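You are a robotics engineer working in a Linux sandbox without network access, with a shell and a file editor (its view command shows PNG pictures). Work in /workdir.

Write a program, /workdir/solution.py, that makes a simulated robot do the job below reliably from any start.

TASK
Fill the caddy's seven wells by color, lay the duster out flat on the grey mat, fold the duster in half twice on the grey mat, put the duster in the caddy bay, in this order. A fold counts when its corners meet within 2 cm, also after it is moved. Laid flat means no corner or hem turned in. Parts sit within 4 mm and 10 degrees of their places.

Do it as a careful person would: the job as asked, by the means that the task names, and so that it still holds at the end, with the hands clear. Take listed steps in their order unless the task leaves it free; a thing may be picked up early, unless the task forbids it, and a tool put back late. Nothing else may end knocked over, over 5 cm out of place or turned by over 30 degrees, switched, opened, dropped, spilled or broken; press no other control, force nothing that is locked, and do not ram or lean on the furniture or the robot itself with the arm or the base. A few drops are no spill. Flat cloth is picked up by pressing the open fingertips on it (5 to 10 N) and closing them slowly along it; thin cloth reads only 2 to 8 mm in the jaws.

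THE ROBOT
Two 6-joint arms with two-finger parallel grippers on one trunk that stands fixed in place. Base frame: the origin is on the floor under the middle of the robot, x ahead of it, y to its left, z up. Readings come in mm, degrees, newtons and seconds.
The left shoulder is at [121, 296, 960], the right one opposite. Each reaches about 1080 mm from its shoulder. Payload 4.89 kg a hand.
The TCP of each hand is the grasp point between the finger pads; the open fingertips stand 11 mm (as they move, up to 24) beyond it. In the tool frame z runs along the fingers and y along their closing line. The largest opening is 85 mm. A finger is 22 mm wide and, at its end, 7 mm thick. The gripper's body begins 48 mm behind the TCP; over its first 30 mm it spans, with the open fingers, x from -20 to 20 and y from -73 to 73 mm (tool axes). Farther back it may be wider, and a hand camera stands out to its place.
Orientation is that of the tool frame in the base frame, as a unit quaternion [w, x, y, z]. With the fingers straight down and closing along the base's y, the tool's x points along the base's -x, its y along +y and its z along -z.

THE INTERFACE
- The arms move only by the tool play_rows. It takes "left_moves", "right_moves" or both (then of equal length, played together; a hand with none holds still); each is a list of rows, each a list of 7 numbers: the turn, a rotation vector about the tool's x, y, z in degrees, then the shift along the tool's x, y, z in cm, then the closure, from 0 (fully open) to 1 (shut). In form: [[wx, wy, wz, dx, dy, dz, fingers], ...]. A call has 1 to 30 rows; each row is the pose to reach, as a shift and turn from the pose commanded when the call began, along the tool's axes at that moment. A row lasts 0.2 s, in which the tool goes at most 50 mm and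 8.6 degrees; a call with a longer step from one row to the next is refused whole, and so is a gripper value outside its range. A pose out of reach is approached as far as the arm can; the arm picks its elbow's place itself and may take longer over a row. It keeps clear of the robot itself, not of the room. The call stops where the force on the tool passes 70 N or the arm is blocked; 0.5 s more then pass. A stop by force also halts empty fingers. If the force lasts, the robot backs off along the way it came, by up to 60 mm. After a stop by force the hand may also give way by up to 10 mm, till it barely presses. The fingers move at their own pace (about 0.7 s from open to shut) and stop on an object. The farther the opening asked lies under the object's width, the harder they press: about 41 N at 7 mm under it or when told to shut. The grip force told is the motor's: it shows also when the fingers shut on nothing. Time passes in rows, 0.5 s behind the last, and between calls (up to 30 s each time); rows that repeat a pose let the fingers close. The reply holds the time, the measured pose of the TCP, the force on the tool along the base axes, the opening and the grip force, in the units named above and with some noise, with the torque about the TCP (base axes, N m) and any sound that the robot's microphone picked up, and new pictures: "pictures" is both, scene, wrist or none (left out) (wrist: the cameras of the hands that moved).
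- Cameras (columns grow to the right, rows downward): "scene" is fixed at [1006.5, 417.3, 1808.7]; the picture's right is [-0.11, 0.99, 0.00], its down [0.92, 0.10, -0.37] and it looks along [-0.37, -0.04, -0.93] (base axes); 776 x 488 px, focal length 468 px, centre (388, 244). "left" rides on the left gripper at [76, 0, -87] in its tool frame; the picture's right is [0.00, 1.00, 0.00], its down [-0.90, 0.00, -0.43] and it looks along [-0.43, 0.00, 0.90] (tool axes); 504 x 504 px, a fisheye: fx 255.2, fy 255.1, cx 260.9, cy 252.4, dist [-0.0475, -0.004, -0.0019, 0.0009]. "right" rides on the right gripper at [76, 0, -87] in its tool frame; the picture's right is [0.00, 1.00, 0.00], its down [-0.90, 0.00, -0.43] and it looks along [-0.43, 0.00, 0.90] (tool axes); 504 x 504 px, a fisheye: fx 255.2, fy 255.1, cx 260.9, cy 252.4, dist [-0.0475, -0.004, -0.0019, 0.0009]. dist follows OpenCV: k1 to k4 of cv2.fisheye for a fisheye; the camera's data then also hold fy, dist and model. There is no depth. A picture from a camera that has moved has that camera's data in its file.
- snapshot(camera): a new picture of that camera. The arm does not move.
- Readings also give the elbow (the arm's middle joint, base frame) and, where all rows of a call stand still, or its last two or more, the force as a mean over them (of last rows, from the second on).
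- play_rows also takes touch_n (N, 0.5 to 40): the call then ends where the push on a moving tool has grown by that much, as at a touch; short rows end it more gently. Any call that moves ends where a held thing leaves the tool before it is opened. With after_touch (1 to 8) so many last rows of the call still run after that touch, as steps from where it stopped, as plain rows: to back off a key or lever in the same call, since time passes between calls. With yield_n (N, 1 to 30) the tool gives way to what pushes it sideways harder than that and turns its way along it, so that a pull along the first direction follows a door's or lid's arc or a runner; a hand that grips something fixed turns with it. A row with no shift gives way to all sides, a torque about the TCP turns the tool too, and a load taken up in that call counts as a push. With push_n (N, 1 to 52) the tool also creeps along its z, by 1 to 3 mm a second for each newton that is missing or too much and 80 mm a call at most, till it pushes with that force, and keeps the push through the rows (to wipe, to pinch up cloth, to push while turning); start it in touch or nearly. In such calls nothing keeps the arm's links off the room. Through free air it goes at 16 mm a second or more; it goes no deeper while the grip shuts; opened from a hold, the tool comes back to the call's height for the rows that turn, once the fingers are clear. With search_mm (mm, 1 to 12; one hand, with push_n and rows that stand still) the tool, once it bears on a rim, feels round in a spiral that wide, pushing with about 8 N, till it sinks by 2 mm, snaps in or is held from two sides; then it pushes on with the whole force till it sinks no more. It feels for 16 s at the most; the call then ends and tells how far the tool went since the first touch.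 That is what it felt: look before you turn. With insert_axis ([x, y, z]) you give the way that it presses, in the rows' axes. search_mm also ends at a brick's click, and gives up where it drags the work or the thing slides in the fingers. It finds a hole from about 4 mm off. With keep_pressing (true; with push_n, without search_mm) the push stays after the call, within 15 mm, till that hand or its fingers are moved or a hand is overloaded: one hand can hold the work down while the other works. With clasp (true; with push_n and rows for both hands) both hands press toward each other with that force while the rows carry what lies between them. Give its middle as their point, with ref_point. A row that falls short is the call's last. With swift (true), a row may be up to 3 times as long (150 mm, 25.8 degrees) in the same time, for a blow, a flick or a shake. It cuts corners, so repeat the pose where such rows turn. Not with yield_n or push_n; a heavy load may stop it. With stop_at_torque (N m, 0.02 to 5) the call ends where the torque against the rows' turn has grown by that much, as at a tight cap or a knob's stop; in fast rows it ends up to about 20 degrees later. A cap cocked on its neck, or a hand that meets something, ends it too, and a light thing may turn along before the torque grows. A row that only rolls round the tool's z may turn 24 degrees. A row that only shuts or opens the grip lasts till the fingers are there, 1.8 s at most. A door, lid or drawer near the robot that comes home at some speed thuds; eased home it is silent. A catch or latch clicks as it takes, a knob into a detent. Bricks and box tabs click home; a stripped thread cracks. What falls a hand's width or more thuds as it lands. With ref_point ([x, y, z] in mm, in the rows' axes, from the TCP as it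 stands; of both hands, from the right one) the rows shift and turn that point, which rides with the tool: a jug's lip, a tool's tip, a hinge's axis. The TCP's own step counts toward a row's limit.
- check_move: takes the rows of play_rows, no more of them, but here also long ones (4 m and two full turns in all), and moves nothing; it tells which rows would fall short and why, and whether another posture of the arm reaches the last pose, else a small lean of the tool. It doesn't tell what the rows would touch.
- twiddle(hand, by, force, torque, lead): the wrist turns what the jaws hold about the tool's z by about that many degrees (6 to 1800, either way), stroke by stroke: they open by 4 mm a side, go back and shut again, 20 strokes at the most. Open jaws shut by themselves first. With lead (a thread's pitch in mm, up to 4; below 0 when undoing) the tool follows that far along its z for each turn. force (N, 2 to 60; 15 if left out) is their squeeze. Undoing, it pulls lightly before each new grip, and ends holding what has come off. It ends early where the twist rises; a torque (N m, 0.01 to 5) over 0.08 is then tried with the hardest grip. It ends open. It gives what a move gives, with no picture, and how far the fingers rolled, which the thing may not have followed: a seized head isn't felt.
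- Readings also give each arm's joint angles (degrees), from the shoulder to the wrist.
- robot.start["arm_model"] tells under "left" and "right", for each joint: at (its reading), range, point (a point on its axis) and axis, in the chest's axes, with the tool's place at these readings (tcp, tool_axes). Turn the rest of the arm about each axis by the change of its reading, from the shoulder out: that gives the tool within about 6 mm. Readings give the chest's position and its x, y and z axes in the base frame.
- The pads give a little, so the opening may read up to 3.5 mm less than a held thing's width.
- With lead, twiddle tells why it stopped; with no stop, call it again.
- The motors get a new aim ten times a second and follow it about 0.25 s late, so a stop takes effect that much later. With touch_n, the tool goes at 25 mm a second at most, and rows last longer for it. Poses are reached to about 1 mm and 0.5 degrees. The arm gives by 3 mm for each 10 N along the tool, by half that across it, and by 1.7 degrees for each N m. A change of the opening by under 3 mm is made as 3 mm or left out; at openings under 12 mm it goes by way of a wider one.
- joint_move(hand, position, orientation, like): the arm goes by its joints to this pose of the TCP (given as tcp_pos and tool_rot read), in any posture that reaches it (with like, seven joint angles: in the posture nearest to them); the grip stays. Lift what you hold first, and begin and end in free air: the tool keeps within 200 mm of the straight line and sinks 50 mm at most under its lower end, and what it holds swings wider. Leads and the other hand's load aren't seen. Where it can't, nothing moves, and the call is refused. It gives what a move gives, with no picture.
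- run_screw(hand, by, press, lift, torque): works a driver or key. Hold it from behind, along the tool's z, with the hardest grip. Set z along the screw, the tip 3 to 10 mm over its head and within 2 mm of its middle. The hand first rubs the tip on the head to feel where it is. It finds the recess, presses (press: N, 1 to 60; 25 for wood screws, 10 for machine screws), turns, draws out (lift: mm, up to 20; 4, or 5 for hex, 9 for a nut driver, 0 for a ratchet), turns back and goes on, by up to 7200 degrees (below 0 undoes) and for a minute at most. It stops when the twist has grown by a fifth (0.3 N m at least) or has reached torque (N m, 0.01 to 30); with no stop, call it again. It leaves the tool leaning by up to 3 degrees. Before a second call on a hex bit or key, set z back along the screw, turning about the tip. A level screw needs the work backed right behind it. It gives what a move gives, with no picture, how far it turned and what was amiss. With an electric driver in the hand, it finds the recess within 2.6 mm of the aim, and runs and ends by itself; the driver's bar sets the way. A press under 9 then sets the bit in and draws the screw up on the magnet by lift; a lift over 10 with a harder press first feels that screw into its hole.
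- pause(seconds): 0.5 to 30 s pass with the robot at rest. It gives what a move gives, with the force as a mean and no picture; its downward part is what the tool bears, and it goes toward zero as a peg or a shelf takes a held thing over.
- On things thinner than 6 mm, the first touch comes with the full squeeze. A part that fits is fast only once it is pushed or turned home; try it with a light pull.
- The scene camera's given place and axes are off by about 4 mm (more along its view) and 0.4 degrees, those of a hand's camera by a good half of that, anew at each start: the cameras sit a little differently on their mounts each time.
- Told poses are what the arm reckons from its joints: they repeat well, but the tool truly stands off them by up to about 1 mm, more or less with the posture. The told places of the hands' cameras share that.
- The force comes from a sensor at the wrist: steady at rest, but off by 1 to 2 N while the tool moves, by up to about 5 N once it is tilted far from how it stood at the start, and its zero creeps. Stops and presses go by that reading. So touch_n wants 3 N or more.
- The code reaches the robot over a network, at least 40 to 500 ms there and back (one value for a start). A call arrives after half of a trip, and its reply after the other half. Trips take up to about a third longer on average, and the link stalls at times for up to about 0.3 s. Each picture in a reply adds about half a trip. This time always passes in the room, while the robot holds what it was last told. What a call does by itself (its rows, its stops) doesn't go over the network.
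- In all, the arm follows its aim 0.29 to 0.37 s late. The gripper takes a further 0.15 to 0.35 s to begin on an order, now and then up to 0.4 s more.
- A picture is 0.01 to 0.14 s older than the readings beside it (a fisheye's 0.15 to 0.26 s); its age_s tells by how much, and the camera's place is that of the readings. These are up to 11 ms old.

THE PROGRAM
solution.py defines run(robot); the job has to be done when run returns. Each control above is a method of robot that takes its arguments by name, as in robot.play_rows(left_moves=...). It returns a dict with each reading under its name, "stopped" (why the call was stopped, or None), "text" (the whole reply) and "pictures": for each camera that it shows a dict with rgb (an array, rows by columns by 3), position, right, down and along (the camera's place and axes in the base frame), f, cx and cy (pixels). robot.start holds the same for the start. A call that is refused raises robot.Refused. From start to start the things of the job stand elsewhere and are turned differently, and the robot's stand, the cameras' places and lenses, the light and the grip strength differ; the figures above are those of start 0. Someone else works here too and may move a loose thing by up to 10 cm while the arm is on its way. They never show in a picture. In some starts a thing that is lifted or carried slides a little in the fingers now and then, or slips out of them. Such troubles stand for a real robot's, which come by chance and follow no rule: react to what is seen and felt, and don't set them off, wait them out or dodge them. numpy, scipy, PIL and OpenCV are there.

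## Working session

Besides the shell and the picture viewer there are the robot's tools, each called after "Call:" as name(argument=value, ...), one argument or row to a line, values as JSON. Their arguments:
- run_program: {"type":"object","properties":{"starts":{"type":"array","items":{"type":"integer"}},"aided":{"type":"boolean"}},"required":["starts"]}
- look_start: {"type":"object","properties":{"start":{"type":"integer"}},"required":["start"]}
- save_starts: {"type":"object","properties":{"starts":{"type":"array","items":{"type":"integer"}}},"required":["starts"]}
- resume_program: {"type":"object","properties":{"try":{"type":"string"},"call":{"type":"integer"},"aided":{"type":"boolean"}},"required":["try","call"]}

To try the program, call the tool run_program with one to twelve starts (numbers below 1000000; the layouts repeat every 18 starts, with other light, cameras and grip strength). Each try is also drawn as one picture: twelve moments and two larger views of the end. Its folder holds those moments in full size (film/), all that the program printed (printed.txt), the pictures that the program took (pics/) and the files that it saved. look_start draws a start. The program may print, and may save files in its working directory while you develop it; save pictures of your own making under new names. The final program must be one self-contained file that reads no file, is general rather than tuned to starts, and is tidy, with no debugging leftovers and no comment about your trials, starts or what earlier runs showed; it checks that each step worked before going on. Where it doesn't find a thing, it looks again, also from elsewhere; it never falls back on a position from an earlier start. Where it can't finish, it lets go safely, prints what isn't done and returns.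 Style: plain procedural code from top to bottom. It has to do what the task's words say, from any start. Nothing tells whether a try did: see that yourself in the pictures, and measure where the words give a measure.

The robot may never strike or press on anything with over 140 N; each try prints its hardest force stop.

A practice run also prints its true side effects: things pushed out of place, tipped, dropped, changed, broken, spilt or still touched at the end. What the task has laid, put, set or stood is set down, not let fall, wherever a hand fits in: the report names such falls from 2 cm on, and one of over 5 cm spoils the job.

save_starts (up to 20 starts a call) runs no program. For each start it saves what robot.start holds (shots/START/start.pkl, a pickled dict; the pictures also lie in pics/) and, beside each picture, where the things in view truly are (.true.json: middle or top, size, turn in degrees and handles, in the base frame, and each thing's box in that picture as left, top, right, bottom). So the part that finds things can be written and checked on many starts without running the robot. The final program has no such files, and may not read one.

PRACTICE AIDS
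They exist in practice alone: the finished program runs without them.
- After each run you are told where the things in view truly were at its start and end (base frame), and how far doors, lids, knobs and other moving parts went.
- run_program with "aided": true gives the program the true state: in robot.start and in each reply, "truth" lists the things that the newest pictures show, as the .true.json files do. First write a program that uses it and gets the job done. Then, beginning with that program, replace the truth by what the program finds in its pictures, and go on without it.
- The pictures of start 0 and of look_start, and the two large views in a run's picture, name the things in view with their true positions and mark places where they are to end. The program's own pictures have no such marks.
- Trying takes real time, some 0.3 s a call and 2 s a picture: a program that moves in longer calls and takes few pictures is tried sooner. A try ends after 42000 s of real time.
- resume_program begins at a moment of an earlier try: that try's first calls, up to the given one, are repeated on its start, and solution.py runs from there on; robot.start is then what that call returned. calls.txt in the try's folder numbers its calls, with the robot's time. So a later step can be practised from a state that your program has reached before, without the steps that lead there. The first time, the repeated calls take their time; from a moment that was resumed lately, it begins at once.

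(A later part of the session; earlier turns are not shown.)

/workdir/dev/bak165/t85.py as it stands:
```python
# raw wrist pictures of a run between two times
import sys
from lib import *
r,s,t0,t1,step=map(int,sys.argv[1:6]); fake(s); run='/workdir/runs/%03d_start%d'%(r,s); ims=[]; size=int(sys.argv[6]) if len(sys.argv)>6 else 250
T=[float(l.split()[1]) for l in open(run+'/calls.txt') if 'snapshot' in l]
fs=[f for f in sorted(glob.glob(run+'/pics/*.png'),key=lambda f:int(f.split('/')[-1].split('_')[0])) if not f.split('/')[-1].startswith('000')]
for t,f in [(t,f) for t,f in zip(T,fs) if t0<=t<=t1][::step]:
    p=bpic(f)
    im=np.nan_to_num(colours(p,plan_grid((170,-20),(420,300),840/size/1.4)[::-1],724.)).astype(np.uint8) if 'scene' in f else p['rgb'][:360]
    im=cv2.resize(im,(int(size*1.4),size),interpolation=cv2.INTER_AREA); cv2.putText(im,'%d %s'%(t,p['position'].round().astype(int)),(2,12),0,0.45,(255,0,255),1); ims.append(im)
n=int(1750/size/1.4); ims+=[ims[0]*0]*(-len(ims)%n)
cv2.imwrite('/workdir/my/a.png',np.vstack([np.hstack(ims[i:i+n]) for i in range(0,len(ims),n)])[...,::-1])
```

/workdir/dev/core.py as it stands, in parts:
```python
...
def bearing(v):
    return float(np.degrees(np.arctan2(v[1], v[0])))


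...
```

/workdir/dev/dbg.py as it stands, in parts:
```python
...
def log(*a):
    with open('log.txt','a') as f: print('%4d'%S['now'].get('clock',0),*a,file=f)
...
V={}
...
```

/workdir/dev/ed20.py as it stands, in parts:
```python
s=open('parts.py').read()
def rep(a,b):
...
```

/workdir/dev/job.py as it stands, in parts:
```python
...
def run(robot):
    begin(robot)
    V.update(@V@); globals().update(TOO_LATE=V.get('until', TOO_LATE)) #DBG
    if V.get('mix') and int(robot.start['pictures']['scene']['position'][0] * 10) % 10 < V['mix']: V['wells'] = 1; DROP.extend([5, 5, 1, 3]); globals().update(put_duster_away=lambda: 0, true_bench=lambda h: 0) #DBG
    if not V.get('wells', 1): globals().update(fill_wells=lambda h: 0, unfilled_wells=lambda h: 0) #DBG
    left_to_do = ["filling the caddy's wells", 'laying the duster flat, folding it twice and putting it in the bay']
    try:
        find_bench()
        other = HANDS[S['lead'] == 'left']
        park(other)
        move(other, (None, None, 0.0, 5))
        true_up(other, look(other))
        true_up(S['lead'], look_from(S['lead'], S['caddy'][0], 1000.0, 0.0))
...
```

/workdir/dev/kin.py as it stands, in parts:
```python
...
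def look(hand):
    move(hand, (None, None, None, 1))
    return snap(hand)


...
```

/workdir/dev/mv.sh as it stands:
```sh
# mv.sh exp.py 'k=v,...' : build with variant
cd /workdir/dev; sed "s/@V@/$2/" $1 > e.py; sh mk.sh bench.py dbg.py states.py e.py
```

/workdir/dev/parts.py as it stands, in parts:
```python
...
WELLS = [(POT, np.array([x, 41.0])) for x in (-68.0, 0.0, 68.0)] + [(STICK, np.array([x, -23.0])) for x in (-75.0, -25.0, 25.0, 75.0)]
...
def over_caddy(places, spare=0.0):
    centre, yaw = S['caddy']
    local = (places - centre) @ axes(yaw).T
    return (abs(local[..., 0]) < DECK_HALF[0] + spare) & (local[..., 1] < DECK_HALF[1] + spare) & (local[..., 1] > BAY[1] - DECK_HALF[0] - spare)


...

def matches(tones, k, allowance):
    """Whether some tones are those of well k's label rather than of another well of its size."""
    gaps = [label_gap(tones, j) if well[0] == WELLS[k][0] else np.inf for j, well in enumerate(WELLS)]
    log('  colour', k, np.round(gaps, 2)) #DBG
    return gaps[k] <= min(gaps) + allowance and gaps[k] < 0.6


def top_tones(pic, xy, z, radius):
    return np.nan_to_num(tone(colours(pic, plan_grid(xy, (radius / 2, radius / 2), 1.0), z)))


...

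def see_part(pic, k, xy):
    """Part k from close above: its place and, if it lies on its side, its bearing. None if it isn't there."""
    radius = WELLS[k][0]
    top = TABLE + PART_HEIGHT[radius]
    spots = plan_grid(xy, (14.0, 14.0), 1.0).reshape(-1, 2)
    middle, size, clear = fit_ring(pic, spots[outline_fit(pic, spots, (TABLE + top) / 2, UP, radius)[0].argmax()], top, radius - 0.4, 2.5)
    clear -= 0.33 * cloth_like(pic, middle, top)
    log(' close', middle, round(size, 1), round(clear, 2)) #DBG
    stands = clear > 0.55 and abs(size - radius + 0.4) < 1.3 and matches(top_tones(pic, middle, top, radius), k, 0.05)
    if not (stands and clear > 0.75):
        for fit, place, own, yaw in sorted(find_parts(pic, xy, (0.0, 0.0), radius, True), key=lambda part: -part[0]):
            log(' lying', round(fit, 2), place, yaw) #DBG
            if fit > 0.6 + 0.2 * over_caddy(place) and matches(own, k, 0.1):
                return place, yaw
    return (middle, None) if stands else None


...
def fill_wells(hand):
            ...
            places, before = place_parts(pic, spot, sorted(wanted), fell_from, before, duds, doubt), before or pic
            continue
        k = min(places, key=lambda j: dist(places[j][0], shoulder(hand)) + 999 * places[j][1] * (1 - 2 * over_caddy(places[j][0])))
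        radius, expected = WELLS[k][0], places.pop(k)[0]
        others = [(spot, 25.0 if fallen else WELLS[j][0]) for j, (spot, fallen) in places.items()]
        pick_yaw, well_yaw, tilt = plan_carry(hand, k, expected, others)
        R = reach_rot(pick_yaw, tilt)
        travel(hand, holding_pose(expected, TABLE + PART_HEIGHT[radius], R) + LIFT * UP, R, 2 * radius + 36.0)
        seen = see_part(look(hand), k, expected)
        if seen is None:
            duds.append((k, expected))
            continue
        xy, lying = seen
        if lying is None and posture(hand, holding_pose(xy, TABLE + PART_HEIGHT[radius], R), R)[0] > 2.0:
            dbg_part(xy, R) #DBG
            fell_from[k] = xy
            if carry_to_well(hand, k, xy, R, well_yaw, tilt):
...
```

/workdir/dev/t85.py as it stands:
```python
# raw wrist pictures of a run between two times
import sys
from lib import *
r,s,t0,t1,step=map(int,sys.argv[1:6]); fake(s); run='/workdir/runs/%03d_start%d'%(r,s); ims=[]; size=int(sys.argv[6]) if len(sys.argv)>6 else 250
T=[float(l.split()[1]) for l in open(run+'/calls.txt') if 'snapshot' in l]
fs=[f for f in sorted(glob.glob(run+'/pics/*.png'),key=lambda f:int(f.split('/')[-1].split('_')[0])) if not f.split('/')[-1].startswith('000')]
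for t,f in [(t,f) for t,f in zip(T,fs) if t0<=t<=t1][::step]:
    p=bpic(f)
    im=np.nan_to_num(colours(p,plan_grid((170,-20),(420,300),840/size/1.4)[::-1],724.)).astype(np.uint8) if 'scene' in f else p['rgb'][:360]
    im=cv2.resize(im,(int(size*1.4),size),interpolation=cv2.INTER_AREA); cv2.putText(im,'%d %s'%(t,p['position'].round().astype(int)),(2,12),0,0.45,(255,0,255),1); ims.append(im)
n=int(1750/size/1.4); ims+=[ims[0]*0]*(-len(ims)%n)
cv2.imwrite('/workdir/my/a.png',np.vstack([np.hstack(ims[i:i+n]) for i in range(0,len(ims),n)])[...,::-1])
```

Call:
run_program(
  starts=[262,0,2,9,11,33],
  aided=true,
)

```text
start 262: the program ran to its end; ended at 267 s after 149 calls; force stops 0; side effects: none; picture: runs/166_start262/film.png
truly, at the start (base frame, mm): paint pot middle [1065.0, -381.0, 746.0], turned 90.0 degrees; paint pot middle [1067.0, -164.0, 746.0], turned -118.0 degrees; paint pot middle [944.0, -281.0, 746.0], turned -90.0 degrees; wax stick middle [845.0, -281.0, 745.0], turned -37.0 degrees; wax stick middle [864.0, -209.0, 745.0], turned -16.0 degrees; wax stick middle [821.0, -357.0, 745.0], turned 4.0 degrees; wax stick middle [968.0, -348.0, 745.0], turned -57.0 degrees; duster middle [652.0, -273.0, 734.0], its own corners [[615.0, -212.0, 721.0], [559.0, -262.0, 720.0], [769.0, -301.0, 721.0], [726.0, -175.0, 721.0]], 34% lying open; grey mat top [798.0, 25.0, 722.0], turned -90.0 degrees; caddy bay top [686.0, -483.0, 726.0], turned -90.0 degrees; work shorts middle [768.0, 380.0, 746.0], its own corners (two of the hem, then the upper outer ends) [[845.0, 352.0, 721.0], [668.0, 344.0, 721.0], [779.0, 384.0, 741.0], [789.0, 355.0, 748.0]], the middle of its top edge [840.0, 339.0, 744.0], 21% lying open
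truly, at the end (base frame, mm): paint pot middle [880.0, -416.0, 752.0], turned 72.0 degrees; paint pot middle [879.0, -483.0, 752.0], turned -158.0 degrees; paint pot middle [879.0, -552.0, 752.0], turned -113.0 degrees; wax stick middle [816.0, -408.0, 751.0], turned -49.0 degrees; wax stick middle [816.0, -458.0, 751.0], turned -34.0 degrees; wax stick middle [816.0, -509.0, 751.0], turned -8.0 degrees; wax stick middle [817.0, -559.0, 751.0], turned -105.0 degrees; duster middle [652.0, -273.0, 734.0], its own corners [[615.0, -212.0, 721.0], [559.0, -262.0, 720.0], [769.0, -301.0, 721.0], [726.0, -175.0, 721.0]], 34% lying open; grey mat top [798.0, 25.0, 722.0], turned -90.0 degrees; caddy bay top [686.0, -483.0, 726.0], turned -90.0 degrees; touch-up caddy middle [748.0, -483.0, 738.0], turned -90.0 degrees

start 0: the program ran to its end; ended at 463 s after 248 calls; force stops 0; side effects: none; picture: runs/166_start0/film.png
truly, at the start (base frame, mm): paint pot middle [902.0, 544.0, 746.0], turned -174.0 degrees; paint pot middle [1018.0, 430.0, 746.0], turned 88.0 degrees; paint pot middle [834.0, 450.0, 746.0], turned -53.0 degrees; wax stick middle [976.0, 555.0, 745.0], turned -111.0 degrees; wax stick middle [899.0, 426.0, 745.0], turned 79.0 degrees; wax stick middle [957.0, 597.0, 745.0], turned 116.0 degrees; wax stick middle [907.0, 341.0, 745.0], turned 9.0 degrees; duster middle [750.0, 270.0, 736.0], its own corners [[678.0, 295.0, 721.0], [650.0, 208.0, 721.0], [849.0, 327.0, 722.0], [785.0, 398.0, 722.0]], 35% lying open; grey mat top [582.0, 547.0, 722.0], turned -45.0 degrees; caddy bay top [862.0, 108.0, 726.0], turned -45.0 degrees
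truly, at the end (base frame, mm): paint pot middle [950.0, 294.0, 752.0], turned 168.0 degrees; paint pot middle [999.0, 245.0, 752.0], turned 82.0 degrees; paint pot middle [1047.0, 196.0, 752.0], turned -65.0 degrees; wax stick middle [936.0, 217.0, 751.0], turned 60.0 degrees; wax stick middle [971.0, 182.0, 751.0], turned 98.0 degrees; wax stick middle [1006.0, 147.0, 751.0], turned -9.0 degrees; duster middle [746.0, 268.0, 731.0], its own corners [[657.0, 292.0, 721.0], [651.0, 204.0, 721.0], [852.0, 326.0, 721.0], [780.0, 399.0, 722.0]], 37% lying open; grey mat top [582.0, 547.0, 722.0], turned -45.0 degrees; caddy bay top [861.0, 108.0, 726.0], turned -45.0 degrees; folded work shorts middle [71.0, 1007.0, 744.0], turned -44.0 degrees; folded work shorts middle [63.0, 1006.0, 728.0], turned -46.0 degrees; work shorts middle [310.0, 776.0, 746.0], its own corners (two of the hem, then the upper outer ends) [[384.0, 811.0, 721.0], [265.0, 680.0, 721.0], [314.0, 787.0, 741.0], [342.0, 773.0, 748.0]], the middle of its top edge [389.0, 798.0, 744.0], 21% lying open
Not done: filling the caddy's wells; laying the duster flat, folding it twice and putting it in the bay (1 of the wells are not filled)

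start 2: the program ran to its end; ended at 319 s after 190 calls; force stops 0; side effects: none; picture: runs/166_start2/film.png
truly, at the start (base frame, mm): paint pot middle [976.0, 505.0, 746.0], turned -54.0 degrees; paint pot middle [882.0, 413.0, 746.0], turned -129.0 degrees; paint pot middle [1037.0, 422.0, 746.0], turned 6.0 degrees; wax stick middle [801.0, 396.0, 745.0], turned -110.0 degrees; wax stick middle [822.0, 462.0, 745.0], turned 156.0 degrees; wax stick middle [890.0, 506.0, 745.0], turned -163.0 degrees; wax stick middle [864.0, 334.0, 745.0], turned 61.0 degrees; duster middle [702.0, 249.0, 734.0], its own corners [[645.0, 282.0, 721.0], [618.0, 176.0, 721.0], [809.0, 311.0, 722.0], [704.0, 382.0, 722.0]], 36% lying open; grey mat top [582.0, 547.0, 722.0], turned -45.0 degrees; caddy bay top [862.0, 108.0, 726.0], turned -45.0 degrees
truly, at the end (base frame, mm): paint pot middle [950.0, 293.0, 752.0], turned -66.0 degrees; paint pot middle [998.0, 246.0, 752.0], turned -140.0 degrees; paint pot middle [1046.0, 198.0, 752.0], turned -24.0 degrees; wax stick middle [900.0, 254.0, 751.0], turned -122.0 degrees; wax stick middle [936.0, 219.0, 751.0], turned 138.0 degrees; wax stick middle [971.0, 184.0, 751.0], turned 173.0 degrees; wax stick middle [1007.0, 147.0, 751.0], turned 51.0 degrees; duster middle [702.0, 250.0, 734.0], its own corners [[645.0, 282.0, 721.0], [618.0, 176.0, 721.0], [800.0, 312.0, 721.0], [704.0, 382.0, 722.0]], 36% lying open; grey mat top [582.0, 547.0, 722.0], turned -45.0 degrees; caddy bay top [862.0, 108.0, 726.0], turned -45.0 degrees; touch-up caddy middle [906.0, 152.0, 738.0], turned -45.0 degrees

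start 9: the program ran to its end; ended at 359 s after 180 calls; force stops 0; side effects: none; picture: runs/166_start9/film.png
truly, at the start (base frame, mm): paint pot middle [837.0, -380.0, 746.0], turned 84.0 degrees; paint pot middle [1025.0, -562.0, 746.0], turned 155.0 degrees; paint pot middle [904.0, -407.0, 746.0], turned 91.0 degrees; wax stick middle [984.0, -450.0, 745.0], turned -4.0 degrees; wax stick middle [886.0, -360.0, 745.0], turned -100.0 degrees; wax stick middle [1026.0, -389.0, 745.0], turned -118.0 degrees; wax stick middle [878.0, -458.0, 745.0], turned -95.0 degrees; duster middle [693.0, -421.0, 735.0], its own corners [[646.0, -349.0, 721.0], [598.0, -427.0, 720.0], [822.0, -448.0, 721.0], [801.0, -345.0, 722.0]], 34% lying open; grey mat top [798.0, -125.0, 722.0], turned -90.0 degrees; caddy bay top [686.0, -633.0, 726.0], turned -90.0 degrees; touch-up caddy middle [748.0, -633.0, 738.0], turned -90.0 degrees; work shorts middle [768.0, 230.0, 746.0], its own corners (two of the hem, then the upper outer ends) [[845.0, 202.0, 721.0], [668.0, 194.0, 721.0], [779.0, 234.0, 741.0], [789.0, 205.0, 748.0]], the middle of its top edge [840.0, 189.0, 744.0], 21% lying open
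truly, at the end (base frame, mm): paint pot middle [880.0, -566.0, 752.0], turned 60.0 degrees; paint pot middle [880.0, -633.0, 752.0], turned 171.0 degrees; paint pot middle [879.0, -701.0, 752.0], turned 71.0 degrees; wax stick middle [816.0, -558.0, 751.0], turned -15.0 degrees; wax stick middle [815.0, -608.0, 751.0], turned -118.0 degrees; wax stick middle [815.0, -658.0, 751.0], turned -136.0 degrees; wax stick middle [816.0, -708.0, 751.0], turned -125.0 degrees; duster middle [693.0, -421.0, 735.0], its own corners [[646.0, -349.0, 721.0], [598.0, -427.0, 720.0], [822.0, -448.0, 721.0], [801.0, -345.0, 722.0]], 34% lying open; grey mat top [798.0, -125.0, 722.0], turned -90.0 degrees; caddy bay top [686.0, -633.0, 726.0], turned -90.0 degrees; touch-up caddy middle [748.0, -633.0, 738.0], turned -90.0 degrees

start 11: the program ran to its end; ended at 226 s after 157 calls; force stops 0; side effects: none; picture: runs/166_start11/film.png
truly, at the start (base frame, mm): paint pot middle [878.0, 428.0, 746.0], turned -40.0 degrees; paint pot middle [924.0, 493.0, 746.0], turned 109.0 degrees; paint pot middle [976.0, 416.0, 746.0], turned 28.0 degrees; wax stick middle [830.0, 451.0, 745.0], turned 123.0 degrees; wax stick middle [1029.0, 340.0, 745.0], turned 178.0 degrees; wax stick middle [796.0, 419.0, 745.0], turned 172.0 degrees; wax stick middle [864.0, 327.0, 745.0], turned -44.0 degrees; duster middle [693.0, 249.0, 733.0], its own corners [[626.0, 272.0, 721.0], [609.0, 181.0, 721.0], [793.0, 318.0, 722.0], [709.0, 378.0, 722.0]], 37% lying open; grey mat top [582.0, 547.0, 722.0], turned -45.0 degrees; caddy bay top [862.0, 108.0, 726.0], turned -45.0 degrees
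truly, at the end (base frame, mm): paint pot middle [952.0, 294.0, 752.0], turned -52.0 degrees; paint pot middle [999.0, 246.0, 752.0], turned 97.0 degrees; paint pot middle [1048.0, 198.0, 752.0], turned 5.0 degrees; wax stick middle [902.0, 253.0, 751.0], turned 111.0 degrees; wax stick middle [937.0, 217.0, 751.0], turned 172.0 degrees; wax stick middle [971.0, 182.0, 751.0], turned 159.0 degrees; wax stick middle [1008.0, 147.0, 751.0], turned -56.0 degrees; duster middle [693.0, 249.0, 733.0], its own corners [[626.0, 272.0, 721.0], [609.0, 181.0, 721.0], [793.0, 318.0, 722.0], [709.0, 378.0, 722.0]], 37% lying open; caddy bay top [862.0, 108.0, 726.0], turned -45.0 degrees; touch-up caddy middle [906.0, 152.0, 738.0], turned -45.0 degrees

start 33: the program ran to its end; ended at 232 s after 142 calls; force stops 0; side effects: none; picture: runs/166_start33/film.png
truly, at the start (base frame, mm): paint pot middle [890.0, -378.0, 746.0], turned -28.0 degrees; paint pot middle [978.0, -368.0, 746.0], turned 137.0 degrees; paint pot middle [961.0, -300.0, 746.0], turned 168.0 degrees; wax stick middle [1068.0, -219.0, 745.0], turned 138.0 degrees; wax stick middle [936.0, -242.0, 745.0], turned -168.0 degrees; wax stick middle [1013.0, -471.0, 745.0], turned -151.0 degrees; wax stick middle [836.0, -300.0, 745.0], turned -41.0 degrees; duster middle [681.0, -345.0, 735.0], its own corners [[651.0, -284.0, 721.0], [570.0, -345.0, 721.0], [791.0, -365.0, 721.0], [773.0, -251.0, 722.0]], 35% lying open; grey mat top [798.0, -25.0, 722.0], turned -90.0 degrees; caddy bay top [686.0, -533.0, 726.0], turned -90.0 degrees; touch-up caddy middle [748.0, -533.0, 738.0], turned -90.0 degrees
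truly, at the end (base frame, mm): paint pot middle [881.0, -464.0, 752.0], turned -34.0 degrees; paint pot middle [880.0, -531.0, 752.0], turned 130.0 degrees; paint pot middle [880.0, -599.0, 752.0], turned 150.0 degrees; wax stick middle [816.0, -457.0, 751.0], turned 123.0 degrees; wax stick middle [817.0, -507.0, 751.0], turned 174.0 degrees; wax stick middle [816.0, -557.0, 751.0], turned -164.0 degrees; wax stick middle [817.0, -607.0, 751.0], turned -58.0 degrees; duster middle [681.0, -345.0, 735.0], its own corners [[651.0, -284.0, 721.0], [570.0, -345.0, 721.0], [791.0, -365.0, 721.0], [773.0, -251.0, 722.0]], 35% lying open; grey mat top [798.0, -25.0, 722.0], turned -90.0 degrees; caddy bay top [686.0, -533.0, 726.0], turned -90.0 degrees; touch-up caddy middle [748.0, -533.0, 738.0], turned -90.0 degrees
```

```bash
cd /workdir/dev; for s in 262 2 9 11 33; do echo == $s; grep -E "far|nearer|SHORT|LOST|survey|lying|parts" ../runs/166_start$s/log.txt | cut -c1-260; done; echo == 0; grep -vE "colour|seen-true| well |peck" ../runs/166_start0/log.txt | cut -c1-260 | head -90
```

```text
== 262
  32 far [379.3  171.24] [130.59 303.7 ] 9.5 -2.7442942386293225 114 10.59534860825579 True
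  42   parts [(39, [413, 268, 746], 0), (39, [196, 271, 746], 0), (39, [312, 147, 746], 0), (19, [312, 48, 745], 0), (19, [240, 68, 745], 0), (19, [388, 24, 745], 0), (19, [131, 303, 745], 0)]
  52 survey 19 [(0, '|', [414, 265], -0.9, -0.36), (1, '|', [201, 265], -0.55, -0.49), (2, '|', [314, 145], -0.76, -0.12), (3, '|', [314, 48], -0.9, -0.58), (4, '|', [244, 67], -0.8, -0.38), (5, '|', [390, 24], -0.75, -0.58), (6, '|', [136, 296], -0.8, -0.22)]
 201 SHORT [151.8 280.1 834.2] [0.3, -0.5, -1.9]  ['h, approached as far as the arm can: row 9 (row 9: joint 3, 6 at its end (1 is at the shoulder); short by 17.0 mm and 2.0 degrees)']
 202  nearer [132.42 302.8 ] -11.7 108
 228   parts [(39, [447, 83, 752], 0), (39, [514, 82, 752], 0), (39, [583, 82, 752], 0), (19, [439, 19, 751], 0), (19, [489, 19, 751], 0), (19, [539, 19, 751], 0), (19, [150, 246, 745], 0)]
 266   parts [(39, [447, 83, 752], 0), (39, [514, 82, 752], 0), (39, [583, 82, 752], 0), (19, [439, 19, 751], 0), (19, [489, 19, 751], 0), (19, [540, 19, 751], 0), (19, [590, 20, 751], 0)]
== 2
  23 far [416.3  235.24] [494.52 311.31] 19.5 -1.1149576697105203 36 -6.415205872837362 True
  32   parts [(39, [314, 251, 746], 0), (39, [323, 121, 746], 0), (39, [495, 312, 746], 0), (19, [268, 50, 745], 0), (19, [236, 112, 745], 0), (19, [253, 191, 745], 0), (19, [356, 51, 745], 0)]
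  43 survey 18 [(0, '|', [310, 247], -0.82, -0.35), (1, '|', [319, 119], -0.63, -0.33), (2, '|', [484, 304], -0.5, -0.03), (3, '|', [264, 50], -0.9, -0.59), (4, '|', [233, 110], -0.88, -0.5), (5, '|', [249, 187], -0.83, -0.61), (6, '|', [350, 51], -0.82, -0.32
  98 SHORT [349.4  49.3 834. ] [0.0, 0.5, 0.3] stopped in row 3 (left hand): the held thing left the tool; the comman []
  98 LOST 6 [349.44  49.31 834.  ] 0.0
  98   parts [(39, [314, 251, 746], 0), (39, [323, 121, 746], 0), (39, [495, 312, 746], 0), (19, [438, 20, 751], 0), (19, [488, 20, 751], 0), (19, [253, 191, 745], 0), (19, [387, 18, 730], 90)]
 104 survey 115 [(0, '|', [310, 247], -0.85, -0.44), (1, '|', [320, 120], -0.66, -0.37), (2, '|', [487, 308], -0.47, -0.05), (5, '|', [249, 187], -0.83, -0.14), (6, '_', [380, 19], -0.28, 0)]
 186 SHORT [480.1 294.6 835.4] [-0.8, 0.8, 0.3]  ['reach, approached as far as the arm can: row 6 (row 6: joint 3 at its end (1 is at the shoulder); short by 8.0 mm and 1.0 degrees)']
 187  nearer [494.9  312.08] -11.5 42
 204   parts [(39, [447, 83, 752], 0), (39, [514, 82, 752], 0), (39, [450, 272, 746], 0), (19, [438, 20, 751], 0), (19, [488, 20, 751], 0), (19, [539, 19, 751], 0), (19, [387, 18, 730], 90)]
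 228  lying 0.8 [385.25  18.54] 132.5
 228  lying grip [ 31.6 180.   22.    0.   19. ]
 254  lying 0.94 [ 56. -65.] 130.0
 283   parts [(39, [446, 82, 752], 0), (39, [513, 83, 752], 0), (39, [581, 83, 752], 0), (19, [438, 20, 751], 0), (19, [488, 20, 751], 0), (19, [538, 20, 751], 0), (19, [54, -64, 747], 0)]
 318   parts [(39, [446, 82, 752], 0), (39, [513, 83, 752], 0), (39, [581, 83, 752], 0), (19, [438, 20, 751], 0), (19, [488, 20, 751], 0), (19, [538, 20, 751], 0), (19, [589, 19, 751], 0)]
== 9
  32 SHORT [266.3 207.7 769.8] [5.7, 2.6, -0.1] stopped in row 1 (right hand): the force on the tool changed by as muc []
  33 far [260.44 225.8 ] [-63.66 284.67] 9.5 -0.38996241248457864 120 15.769376985274448 False
  45   parts [(39, [251, 37, 746], 0), (39, [433, 224, 746], 0), (39, [278, 104, 746], 0), (19, [321, 184, 745], 0), (19, [231, 86, 745], 0), (19, [260, 226, 745], 0), (19, [329, 78, 745], 0)]
  57 survey 24 [(0, '|', [252, 37], -0.74, -0.3), (1, '|', [433, 222], -0.64, -0.31), (2, '|', [279, 103], -0.8, -0.0), (3, '|', [322, 183], -0.92, -0.58), (4, '|', [233, 86], -0.77, -0.44), (5, '|', [262, 223], -0.9, -0.62), (6, '|', [330, 78], -0.79, -0.21)]
 230 SHORT [430.  222.4 836. ] [-0.3, 0.6, -0.6] stopped in row 3 (right hand): the held thing left the tool; the comma []
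 230 LOST 1 [430.03 222.41 836.  ] 27.6
 230   parts [(39, [437, 79, 752], 0), (39, [475, 188, 739], 89), (39, [572, 78, 752], 0), (19, [479, 14, 751], 0), (19, [529, 14, 751], 0), (19, [579, 15, 751], 0)]
 238 survey 18 []
 246 survey 8 [(1, '_', [474, 187], -0.32, 0)]
 254  lying 0.78 [476.19 189.38] 142.5
 254  lying grip [ 11.  90.   0. -18.  52.]
 289  lying 0.98 [ 61. -64.] 10.0
 321   parts [(39, [437, 79, 752], 0), (39, [62, -64, 748], 0), (39, [572, 78, 752], 0), (19, [429, 15, 751], 0), (19, [479, 14, 751], 0), (19, [529, 14, 751], 0), (19, [579, 15, 751], 0)]
 357   parts [(39, [437, 79, 752], 0), (39, [504, 79, 752], 0), (39, [572, 78, 752], 0), (19, [429, 15, 751], 0), (19, [479, 14, 751], 0), (19, [529, 14, 751], 0), (19, [579, 15, 751], 0)]
== 11
  22 far [362.44 182.09] [502.82 276.96] 19.5 1.593399272862598 33 -3.778664747270966 True
  32   parts [(39, [288, 125, 746], 0), (39, [271, 200, 746], 0), (39, [495, 267, 746], 0), (19, [234, 104, 745], 0), (19, [454, 166, 745], 0), (19, [233, 57, 745], 0), (19, [346, 40, 745], 0)]
  41 survey 20 [(0, '|', [288, 123], -0.88, -0.42), (1, '|', [269, 197], -0.76, -0.37), (2, '|', [489, 264], -0.77, -0.12), (3, '|', [233, 103], -0.94, -0.65), (4, '|', [448, 164], -0.82, -0.48), (5, '|', [232, 57], -0.79, -0.62), (6, '|', [342, 41], -0.78, -0
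 186  nearer [496.09 267.95] 1.9 33
 203   parts [(39, [432, 79, 752], 0), (39, [499, 78, 752], 0), (39, [445, 234, 746], 0), (19, [425, 14, 751], 0), (19, [475, 14, 751], 0), (19, [524, 13, 751], 0), (19, [575, 14, 751], 0)]
 225   parts [(39, [432, 79, 752], 0), (39, [499, 78, 752], 0), (39, [567, 78, 752], 0), (19, [425, 14, 751], 0), (19, [475, 14, 751], 0), (19, [524, 13, 751], 0), (19, [575, 14, 751], 0)]
== 33
  29 SHORT [198.3 256.  770.1] [1.5, 0.6, -2.4] stopped in row 1 (right hand): the force on the tool changed by as muc []
  31 far [189.64 273.9 ] [ 20.53 288.79] 9.5 -2.7140026132296953 117 7.784073897345536 False
  39   parts [(39, [349, 96, 746], 0), (39, [339, 184, 746], 0), (39, [271, 167, 746], 0), (19, [190, 274, 745], 0), (19, [213, 142, 745], 0), (19, [442, 219, 745], 0), (19, [272, 41, 745], 0)]
  49 survey 18 [(0, '|', [349, 92], -0.91, -0.47), (1, '|', [339, 179], -0.79, -0.39), (2, '|', [272, 163], -0.7, -0.11), (3, '|', [194, 267], -0.93, -0.52), (4, '|', [215, 137], -0.79, -0.43), (5, '|', [440, 212], -0.89, -0.61), (6, '|', [272, 39], -0.7, -0.3
 231   parts [(39, [435, 87, 752], 0), (39, [502, 87, 752], 0), (39, [570, 87, 752], 0), (19, [428, 22, 751], 0), (19, [478, 23, 751], 0), (19, [528, 23, 751], 0), (19, [578, 24, 751], 0)]
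== 0
   0 mat 1.0
   6 true_up right 0.66 1.4
  13 true_up left 0.87 2.1
  21 far [267.46 283.83] [483.75 311.92] 9.5 -3.769421886310454 39 -9.93197042199256 True
  31   parts [(39, [223, 224, 746], 0), (39, [385, 225, 746], 0), (39, [240, 109, 746], 0), (19, [489, 319, 745], 0), (19, [304, 138, 745], 0), (19, [224, 300, 745], 0), (19, [370, 83, 745], 0)]
  34 sight_caddy 0.88 [500.  40.] 0.0
  34 read_caddy 7 [500.9   39.28] -0.01 -2.2
  37 sight_caddy 0.89 [500.9   39.28] 0.0
  37 read_caddy 7 [502.16  39.81] -0.02 0.3
  37 labels [[179, 198, 196], [54, 103, 78], [28, 62, 103], [182, 173, 85], [97, 36, 27], [63, 45, 22], [2, 5, 5]]
  40 survey 33 [(0, '|', [223, 222], -0.93, -0.31), (1, '|', [382, 222], -0.74, -0.4), (2, '|', [240, 109], -0.81, -0.04), (3, '|', [483, 314], -0.73, -0.55), (4, '|', [303, 138], -0.85, -0.48), (5, '|', [225, 297], -0.9, -0.71), (6, '|', [366, 85], -0.66, -0.
  40  plan 2 [ 0.8 18.   6.  35. ]
  44  close [242.3  109.29] 18.8 0.99
  63  plan 4 [ 0.4 18.   0.  35. ]
  66  close [306.67 138.58] 9.0 1.0
  83  plan 6 [  0.5  12.  354.   35. ]
  86  close [371.59  84.21] 8.9 1.0
 103  plan 0 [ 0.1 24.   6.  35. ]
 107  close [225.43 224.2 ] 19.0 1.0
 125  plan 5 [ 10.5 108.   78.   43. ]
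 135  close [224.61 303.32] 9.0 0.81
 166  plan 1 [ 0.6 12.   6.  35. ]
 178  close [387.49 225.39] 18.7 0.99
 196  plan 3 [155.  42.   0.  43.]
 198 SHORT [479.1 279.5 833.8] [1.4, 2.0, -0.6]  ['each, approached as far as the arm can: row 6 (row 6: joint 3 at its end (1 is at the shoulder); short by 31.0 mm and 5.0 degrees)']
 199  close [491.25 319.02] 9.3 0.72
 199  lying 0.63 [479.08 328.9 ] 0.0
 199  lying 0.61 [468.08 331.9 ] 25.0
 199  lying 0.59 [492.08 323.9 ] 80.0
 204 survey 102 [(3, '|', [483, 314], -0.59, -0.45)]
 204  plan 3 [155.  42.   0.  43.]
 212 SHORT [461.9 294.9 840.9] [0.9, 1.9, -0.2]  ['each, approached as far as the arm can: row 9 (row 9: joint 3 at its end (1 is at the shoulder); short by 23.0 mm and 2.0 degrees)']
 213  close [490.44 319.28] 9.0 0.81
 213  lying 0.73 [505.08 329.9 ] 30.0
 213  lying grip [194.3   0.    0.   42.   19. ]
 215 SHORT [462.3 295.1 841.1] [0.9, 1.7, -0.4]  ['each, approached as far as the arm can: row 1 (row 1: joint 3 at its end (1 is at the shoulder); short by 26.0 mm and 6.0 degrees)']
 216 SHORT [462.3 295.2 840.3] [1.0, 2.0, -0.4]  ['each, approached as far as the arm can: row 1 (row 1: joint 3 at its end (1 is at the shoulder); short by 32.0 mm and 6.0 degrees)']
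 223 LOST 3 [460.02 292.11 898.7 ] 32.8
 223   parts [(39, [433, 81, 752], 0), (39, [502, 80, 752], 0), (39, [571, 80, 752], 0), (19, [489, 319, 745], 0), (19, [478, 16, 751], 0), (19, [527, 16, 751], 0), (19, [577, 16, 751], 0)]
 226 sight_caddy 0.6 [501.86  38.91] 0.0
 230 survey 101 [(3, '|', [483, 314], -0.48, -0.45)]
 230  plan 3 [155.  42.   0.  43.]
 238 SHORT [462.9 294.8 841.7] [1.0, 2.0, -0.5]  ['each, approached as far as the arm can: row 9 (row 9: joint 3 at its end (1 is at the shoulder); short by 23.0 mm and 2.0 degrees)']
 239  close [490.5  319.59] 8.6 0.85
 239  lying 0.79 [505.08 328.9 ] 30.0
 239  lying 0.57 [480.08 328.9 ] 167.5
 243 survey 70 [(3, '|', [483, 316], -0.29, -0.03)]
 243  plan 3 [156.4  42.    0.   43. ]
 251 SHORT [459.1 297.  844. ] [1.2, 1.8, -0.1]  ['each, approached as far as the arm can: row 9 (row 9: joint 3 at its end (1 is at the shoulder); short by 26.0 mm and 2.0 degrees)']
 252  close [490.61 319.73] 8.8 0.88
 252  lying 0.68 [505.08 327.9 ] 27.5
 252  lying 0.54 [481.08 328.9 ] 167.5
 252  lying 0.44 [489.08 310.9 ] 65.0
 255 survey 71 []
 264 survey 156 [(3, '|', [291, -152], -0.5, -0.26)]
 264  plan 3 [ 0.5  6.   6.  35. ]
 273  close [ 291.74 -155.96] 9.7 0.21
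 273  lying 0.65 [ 284.08 -144.1 ] 117.5
 273  lying grip [ 2.4  0.   0.   0.  19. ]
 290 LOST 3 [ 284.48 -143.44  809.3 ] 33.2
 290   parts [(39, [433, 81, 752], 0), (39, [502, 80, 752], 0), (39, [571, 80, 752], 0), (19, [489, 319, 745], 0), (19, [478, 16, 751], 0), (19, [527, 16, 751], 0), (19, [577, 16, 751], 0)]
 294 sight_caddy 0.64 [501.86  38.91] 0.0
 297 survey 91 []
 304 survey 67 []
 311 survey 56 []
 319 survey 159 [(3, '|', [304, -32], -0.52, -0.34)]
 319  plan 3 [ 0.5 12.   6.  35. ]
 337  close [305.63 -36.28] 10.1 -0.01
 337  lying 0.52 [304.08 -38.1 ] 72.5
 337  lying 0.16 [319.08 -17.1 ] 20.0
 341 survey 48 []
 350 survey 134 []
 358 survey 69 [(3, '|', [340, -16], -0.48, -0.12)]
 358  plan 3 [ 0.4  6.   6.  35. ]
 368  close [333.46 -14.23] 9.7 0.04
 368  lying 0.29 [323.08   2.9 ] 57.5
 368  lying 0.2 [360.08 -10.1 ] 7.5
 368  lying 0.19 [342.08 -32.1 ] 2.5
 368  lying 0.16 [340.08 -13.1 ] 172.5
 372 survey 43 []
 381 survey 91 [(3, '_', [302, -39], -0.27, -0.17)]
 381  plan 3 [ 0.6  6.   6.  35. ]
 388  close [308.51 -28.21] 8.6 0.42
 388  lying 0.53 [304.08 -38.1 ] 72.5
 388  lying 0.14 [321.08 -18.1 ] 22.5
 391 survey 69 []
 397 survey 72 [(3, '|', [392, -38], -0.43, -0.4)]
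 397  plan 3 [ 0.5  6.   6.  35. ]
 405  close [401.45 -36.52] 8.1 0.32
 405  lying 0.82 [397.08 -54.1 ] 90.0
```

```bash
cd /workdir/dev; grep -E "^ (199|213|239|252) " ../runs/166_start0/log.txt | cut -c1-200; python3 t85.py 166 0 198 253 1 330
```

```text
 199  close [491.25 319.02] 9.3 0.72
 199   colour 3 [ inf  inf  inf 0.37 0.69 0.25 0.95]
 199  lying 0.63 [479.08 328.9 ] 0.0
 199   colour 3 [ inf  inf  inf 0.48 0.73 0.29 0.32]
 199  lying 0.61 [468.08 331.9 ] 25.0
 199   colour 3 [ inf  inf  inf 0.95 1.16 0.82 0.2 ]
 199  lying 0.59 [492.08 323.9 ] 80.0
 213  close [490.44 319.28] 9.0 0.81
 213   colour 3 [ inf  inf  inf 0.32 0.69 0.26 0.98]
 213  lying 0.73 [505.08 329.9 ] 30.0
 213   colour 3 [ inf  inf  inf 0.36 0.74 0.31 0.46]
 213  lying grip [194.3   0.    0.   42.   19. ]
 239  close [490.5  319.59] 8.6 0.85
 239   colour 3 [ inf  inf  inf 0.36 0.68 0.25 0.95]
 239  lying 0.79 [505.08 328.9 ] 30.0
 239   colour 3 [ inf  inf  inf 0.42 0.71 0.3  0.44]
 239  lying 0.57 [480.08 328.9 ] 167.5
 252  close [490.61 319.73] 8.8 0.88
 252   colour 3 [ inf  inf  inf 0.36 0.69 0.25 0.94]
 252  lying 0.68 [505.08 327.9 ] 27.5
 252   colour 3 [ inf  inf  inf 0.41 0.72 0.29 0.46]
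 252  lying 0.54 [481.08 328.9 ] 167.5
 252  lying 0.44 [489.08 310.9 ] 65.0
```

View /workdir/my/a.png

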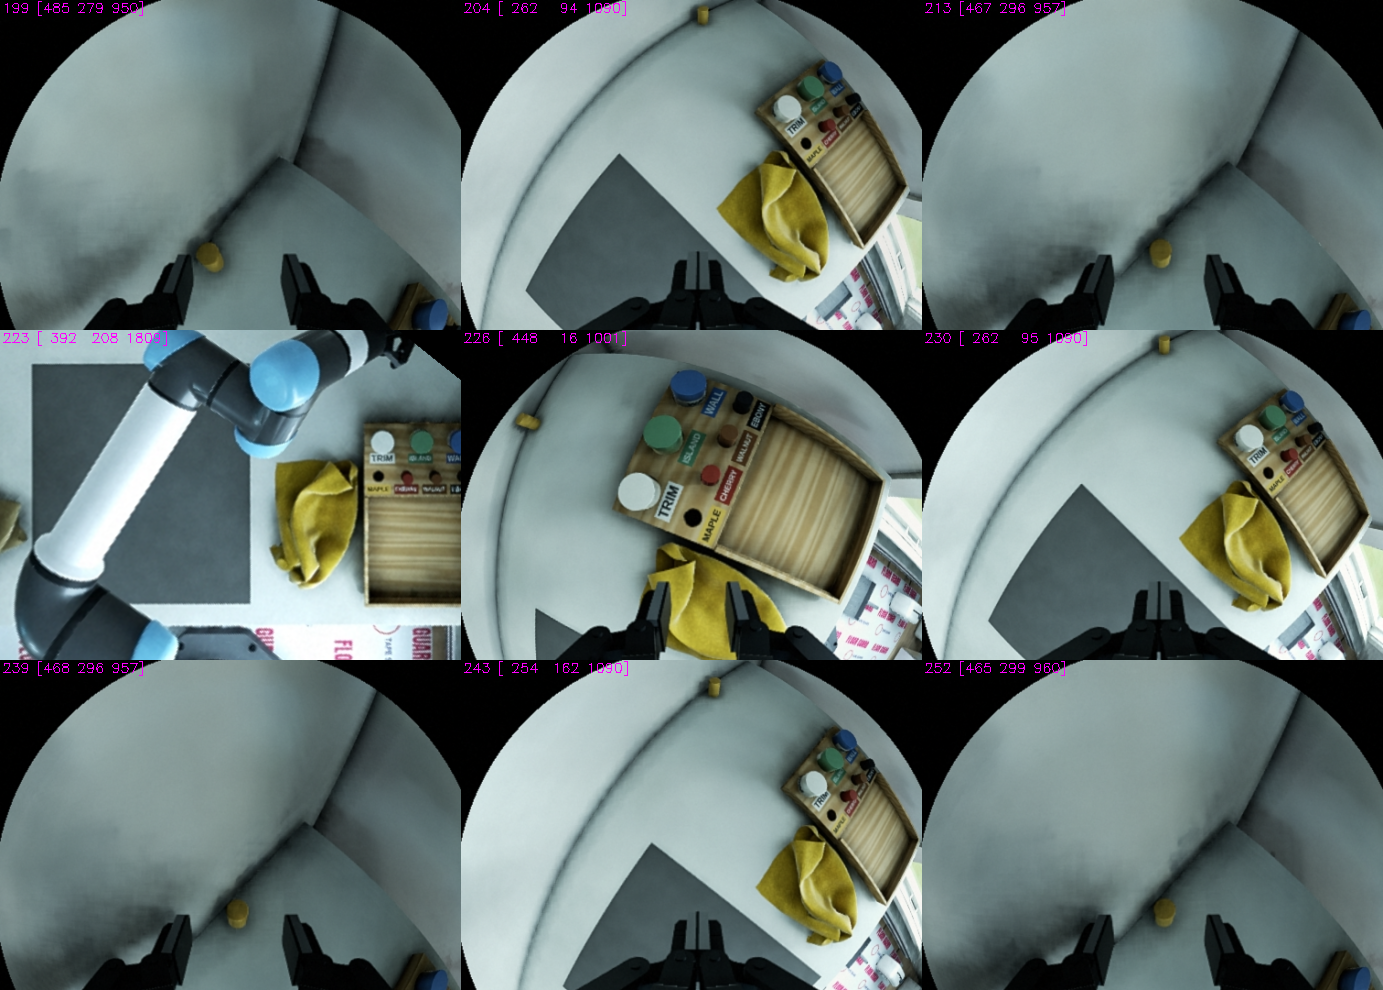

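```bash
cd /workdir/dev; cat > t96.py <<'E'
import glob,re,numpy as np,collections
D=collections.defaultdict(list)
for f in glob.glob('/workdir/runs/1[4-6][0-9]_start*/log.txt'):
    L=open(f).read().split('\n')
    for i,l in enumerate(L[:-2]):
        if '  close [' in l and 'colour' in L[i+1] and 'seen-true' in L[i+2]:
            k=int(L[i+1].split()[2]); g=np.array(L[i+1].split('[')[1].strip(']').split(),float); D[k].append(g-g[k])
np.set_printoptions(precision=2,suppress=True)
for k in sorted(D): A=np.array(D[k]); print(k,len(A),'min',A.min(0),'p5',np.sort(A,0)[len(A)//20],'med',np.median(A,0))
E
python3 t96.py 2>/dev/null
```

```text
0 36 min [0.   0.26 0.68  inf  inf  inf  inf] p5 [0.   0.28 0.69  inf  inf  inf  inf] med [0.   0.48 0.86  inf  inf  inf  inf]
1 40 min [0.21 0.   0.52  inf  inf  inf  inf] p5 [0.24 0.   0.52  inf  inf  inf  inf] med [0.45 0.   0.66  inf  inf  inf  inf]
2 36 min [0.68 0.55 0.    inf  inf  inf  inf] p5 [0.69 0.55 0.    inf  inf  inf  inf] med [0.79 0.62 0.    inf  inf  inf  inf]
3 43 min [ inf  inf  inf 0.   0.57 0.16 0.85] p5 [ inf  inf  inf 0.   0.58 0.24 0.9 ] med [ inf  inf  inf 0.   0.71 0.37 1.06]
4 38 min [ inf  inf  inf 0.5  0.   0.24 0.79] p5 [ inf  inf  inf 0.5  0.   0.25 0.9 ] med [ inf  inf  inf 0.6  0.   0.33 0.98]
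5 82 min [ inf  inf  inf 0.02 0.28 0.   0.56] p5 [ inf  inf  inf 0.04 0.29 0.   0.64] med [ inf  inf  inf 0.11 0.33 0.   0.73]
6 37 min [ inf  inf  inf 0.69 0.83 0.55 0.  ] p5 [ inf  inf  inf 0.72 0.84 0.56 0.  ] med [ inf  inf  inf 0.82 0.98 0.65 0.  ]
```

```bash
cd /workdir/dev; cat > ed21.py <<'E'
s=open('parts.py').read()
def rep(a,b):
    global s
    assert s.count(a)==1,(s.count(a),a); s=s.replace(a,b)
rep('def matches(tones, k, allowance):','def matches(tones, k, allowance, ruled_out=()):')
rep("if well[0] == WELLS[k][0] else np.inf for j","if well[0] == WELLS[k][0] and j not in ruled_out else np.inf for j")
rep('''def see_part(pic, k, xy):
    """Part k from close above: its place and, if it lies on its side, its bearing. None if it isn't there."""''','''def see_part(pic, k, xy, seated=()):
    """Part k from close above: its place and, if it lies on its side, its bearing. None if it isn't there.
    One that stands on the bench is none of the seated ones, however much shade makes it look like them."""''')
rep('''    stands = clear > 0.55 and abs(size - radius + 0.4) < 1.3 and matches(top_tones(pic, middle, top, radius), k, 0.05)
''','''    stands = (clear > 0.55 and abs(size - radius + 0.4) < 1.3
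              and matches(top_tones(pic, middle, top, radius), k, 0.05, () if over_caddy(middle) else seated))
''')
rep("seen = see_part(look(hand), k, expected)","seen = see_part(look(hand), k, expected, set(range(len(WELLS))) - wanted)")
open('parts.py','w').write(s)
s=open('job.py').read()
rep("    if not V.get('wells', 1): glob","    if V.get('far') == 2: V['far'] = V['wells'] = abs(robot.start['pictures']['scene']['position'][0] - 1006.5) < 0.06 #DBG\n    if not V.get('wells', 1): glob")
open('job.py','w').write(s)
E
python3 ed21.py; sh mv.sh job.py 'far=2,wells=0,until=1500'
```

```text
(no output)
```

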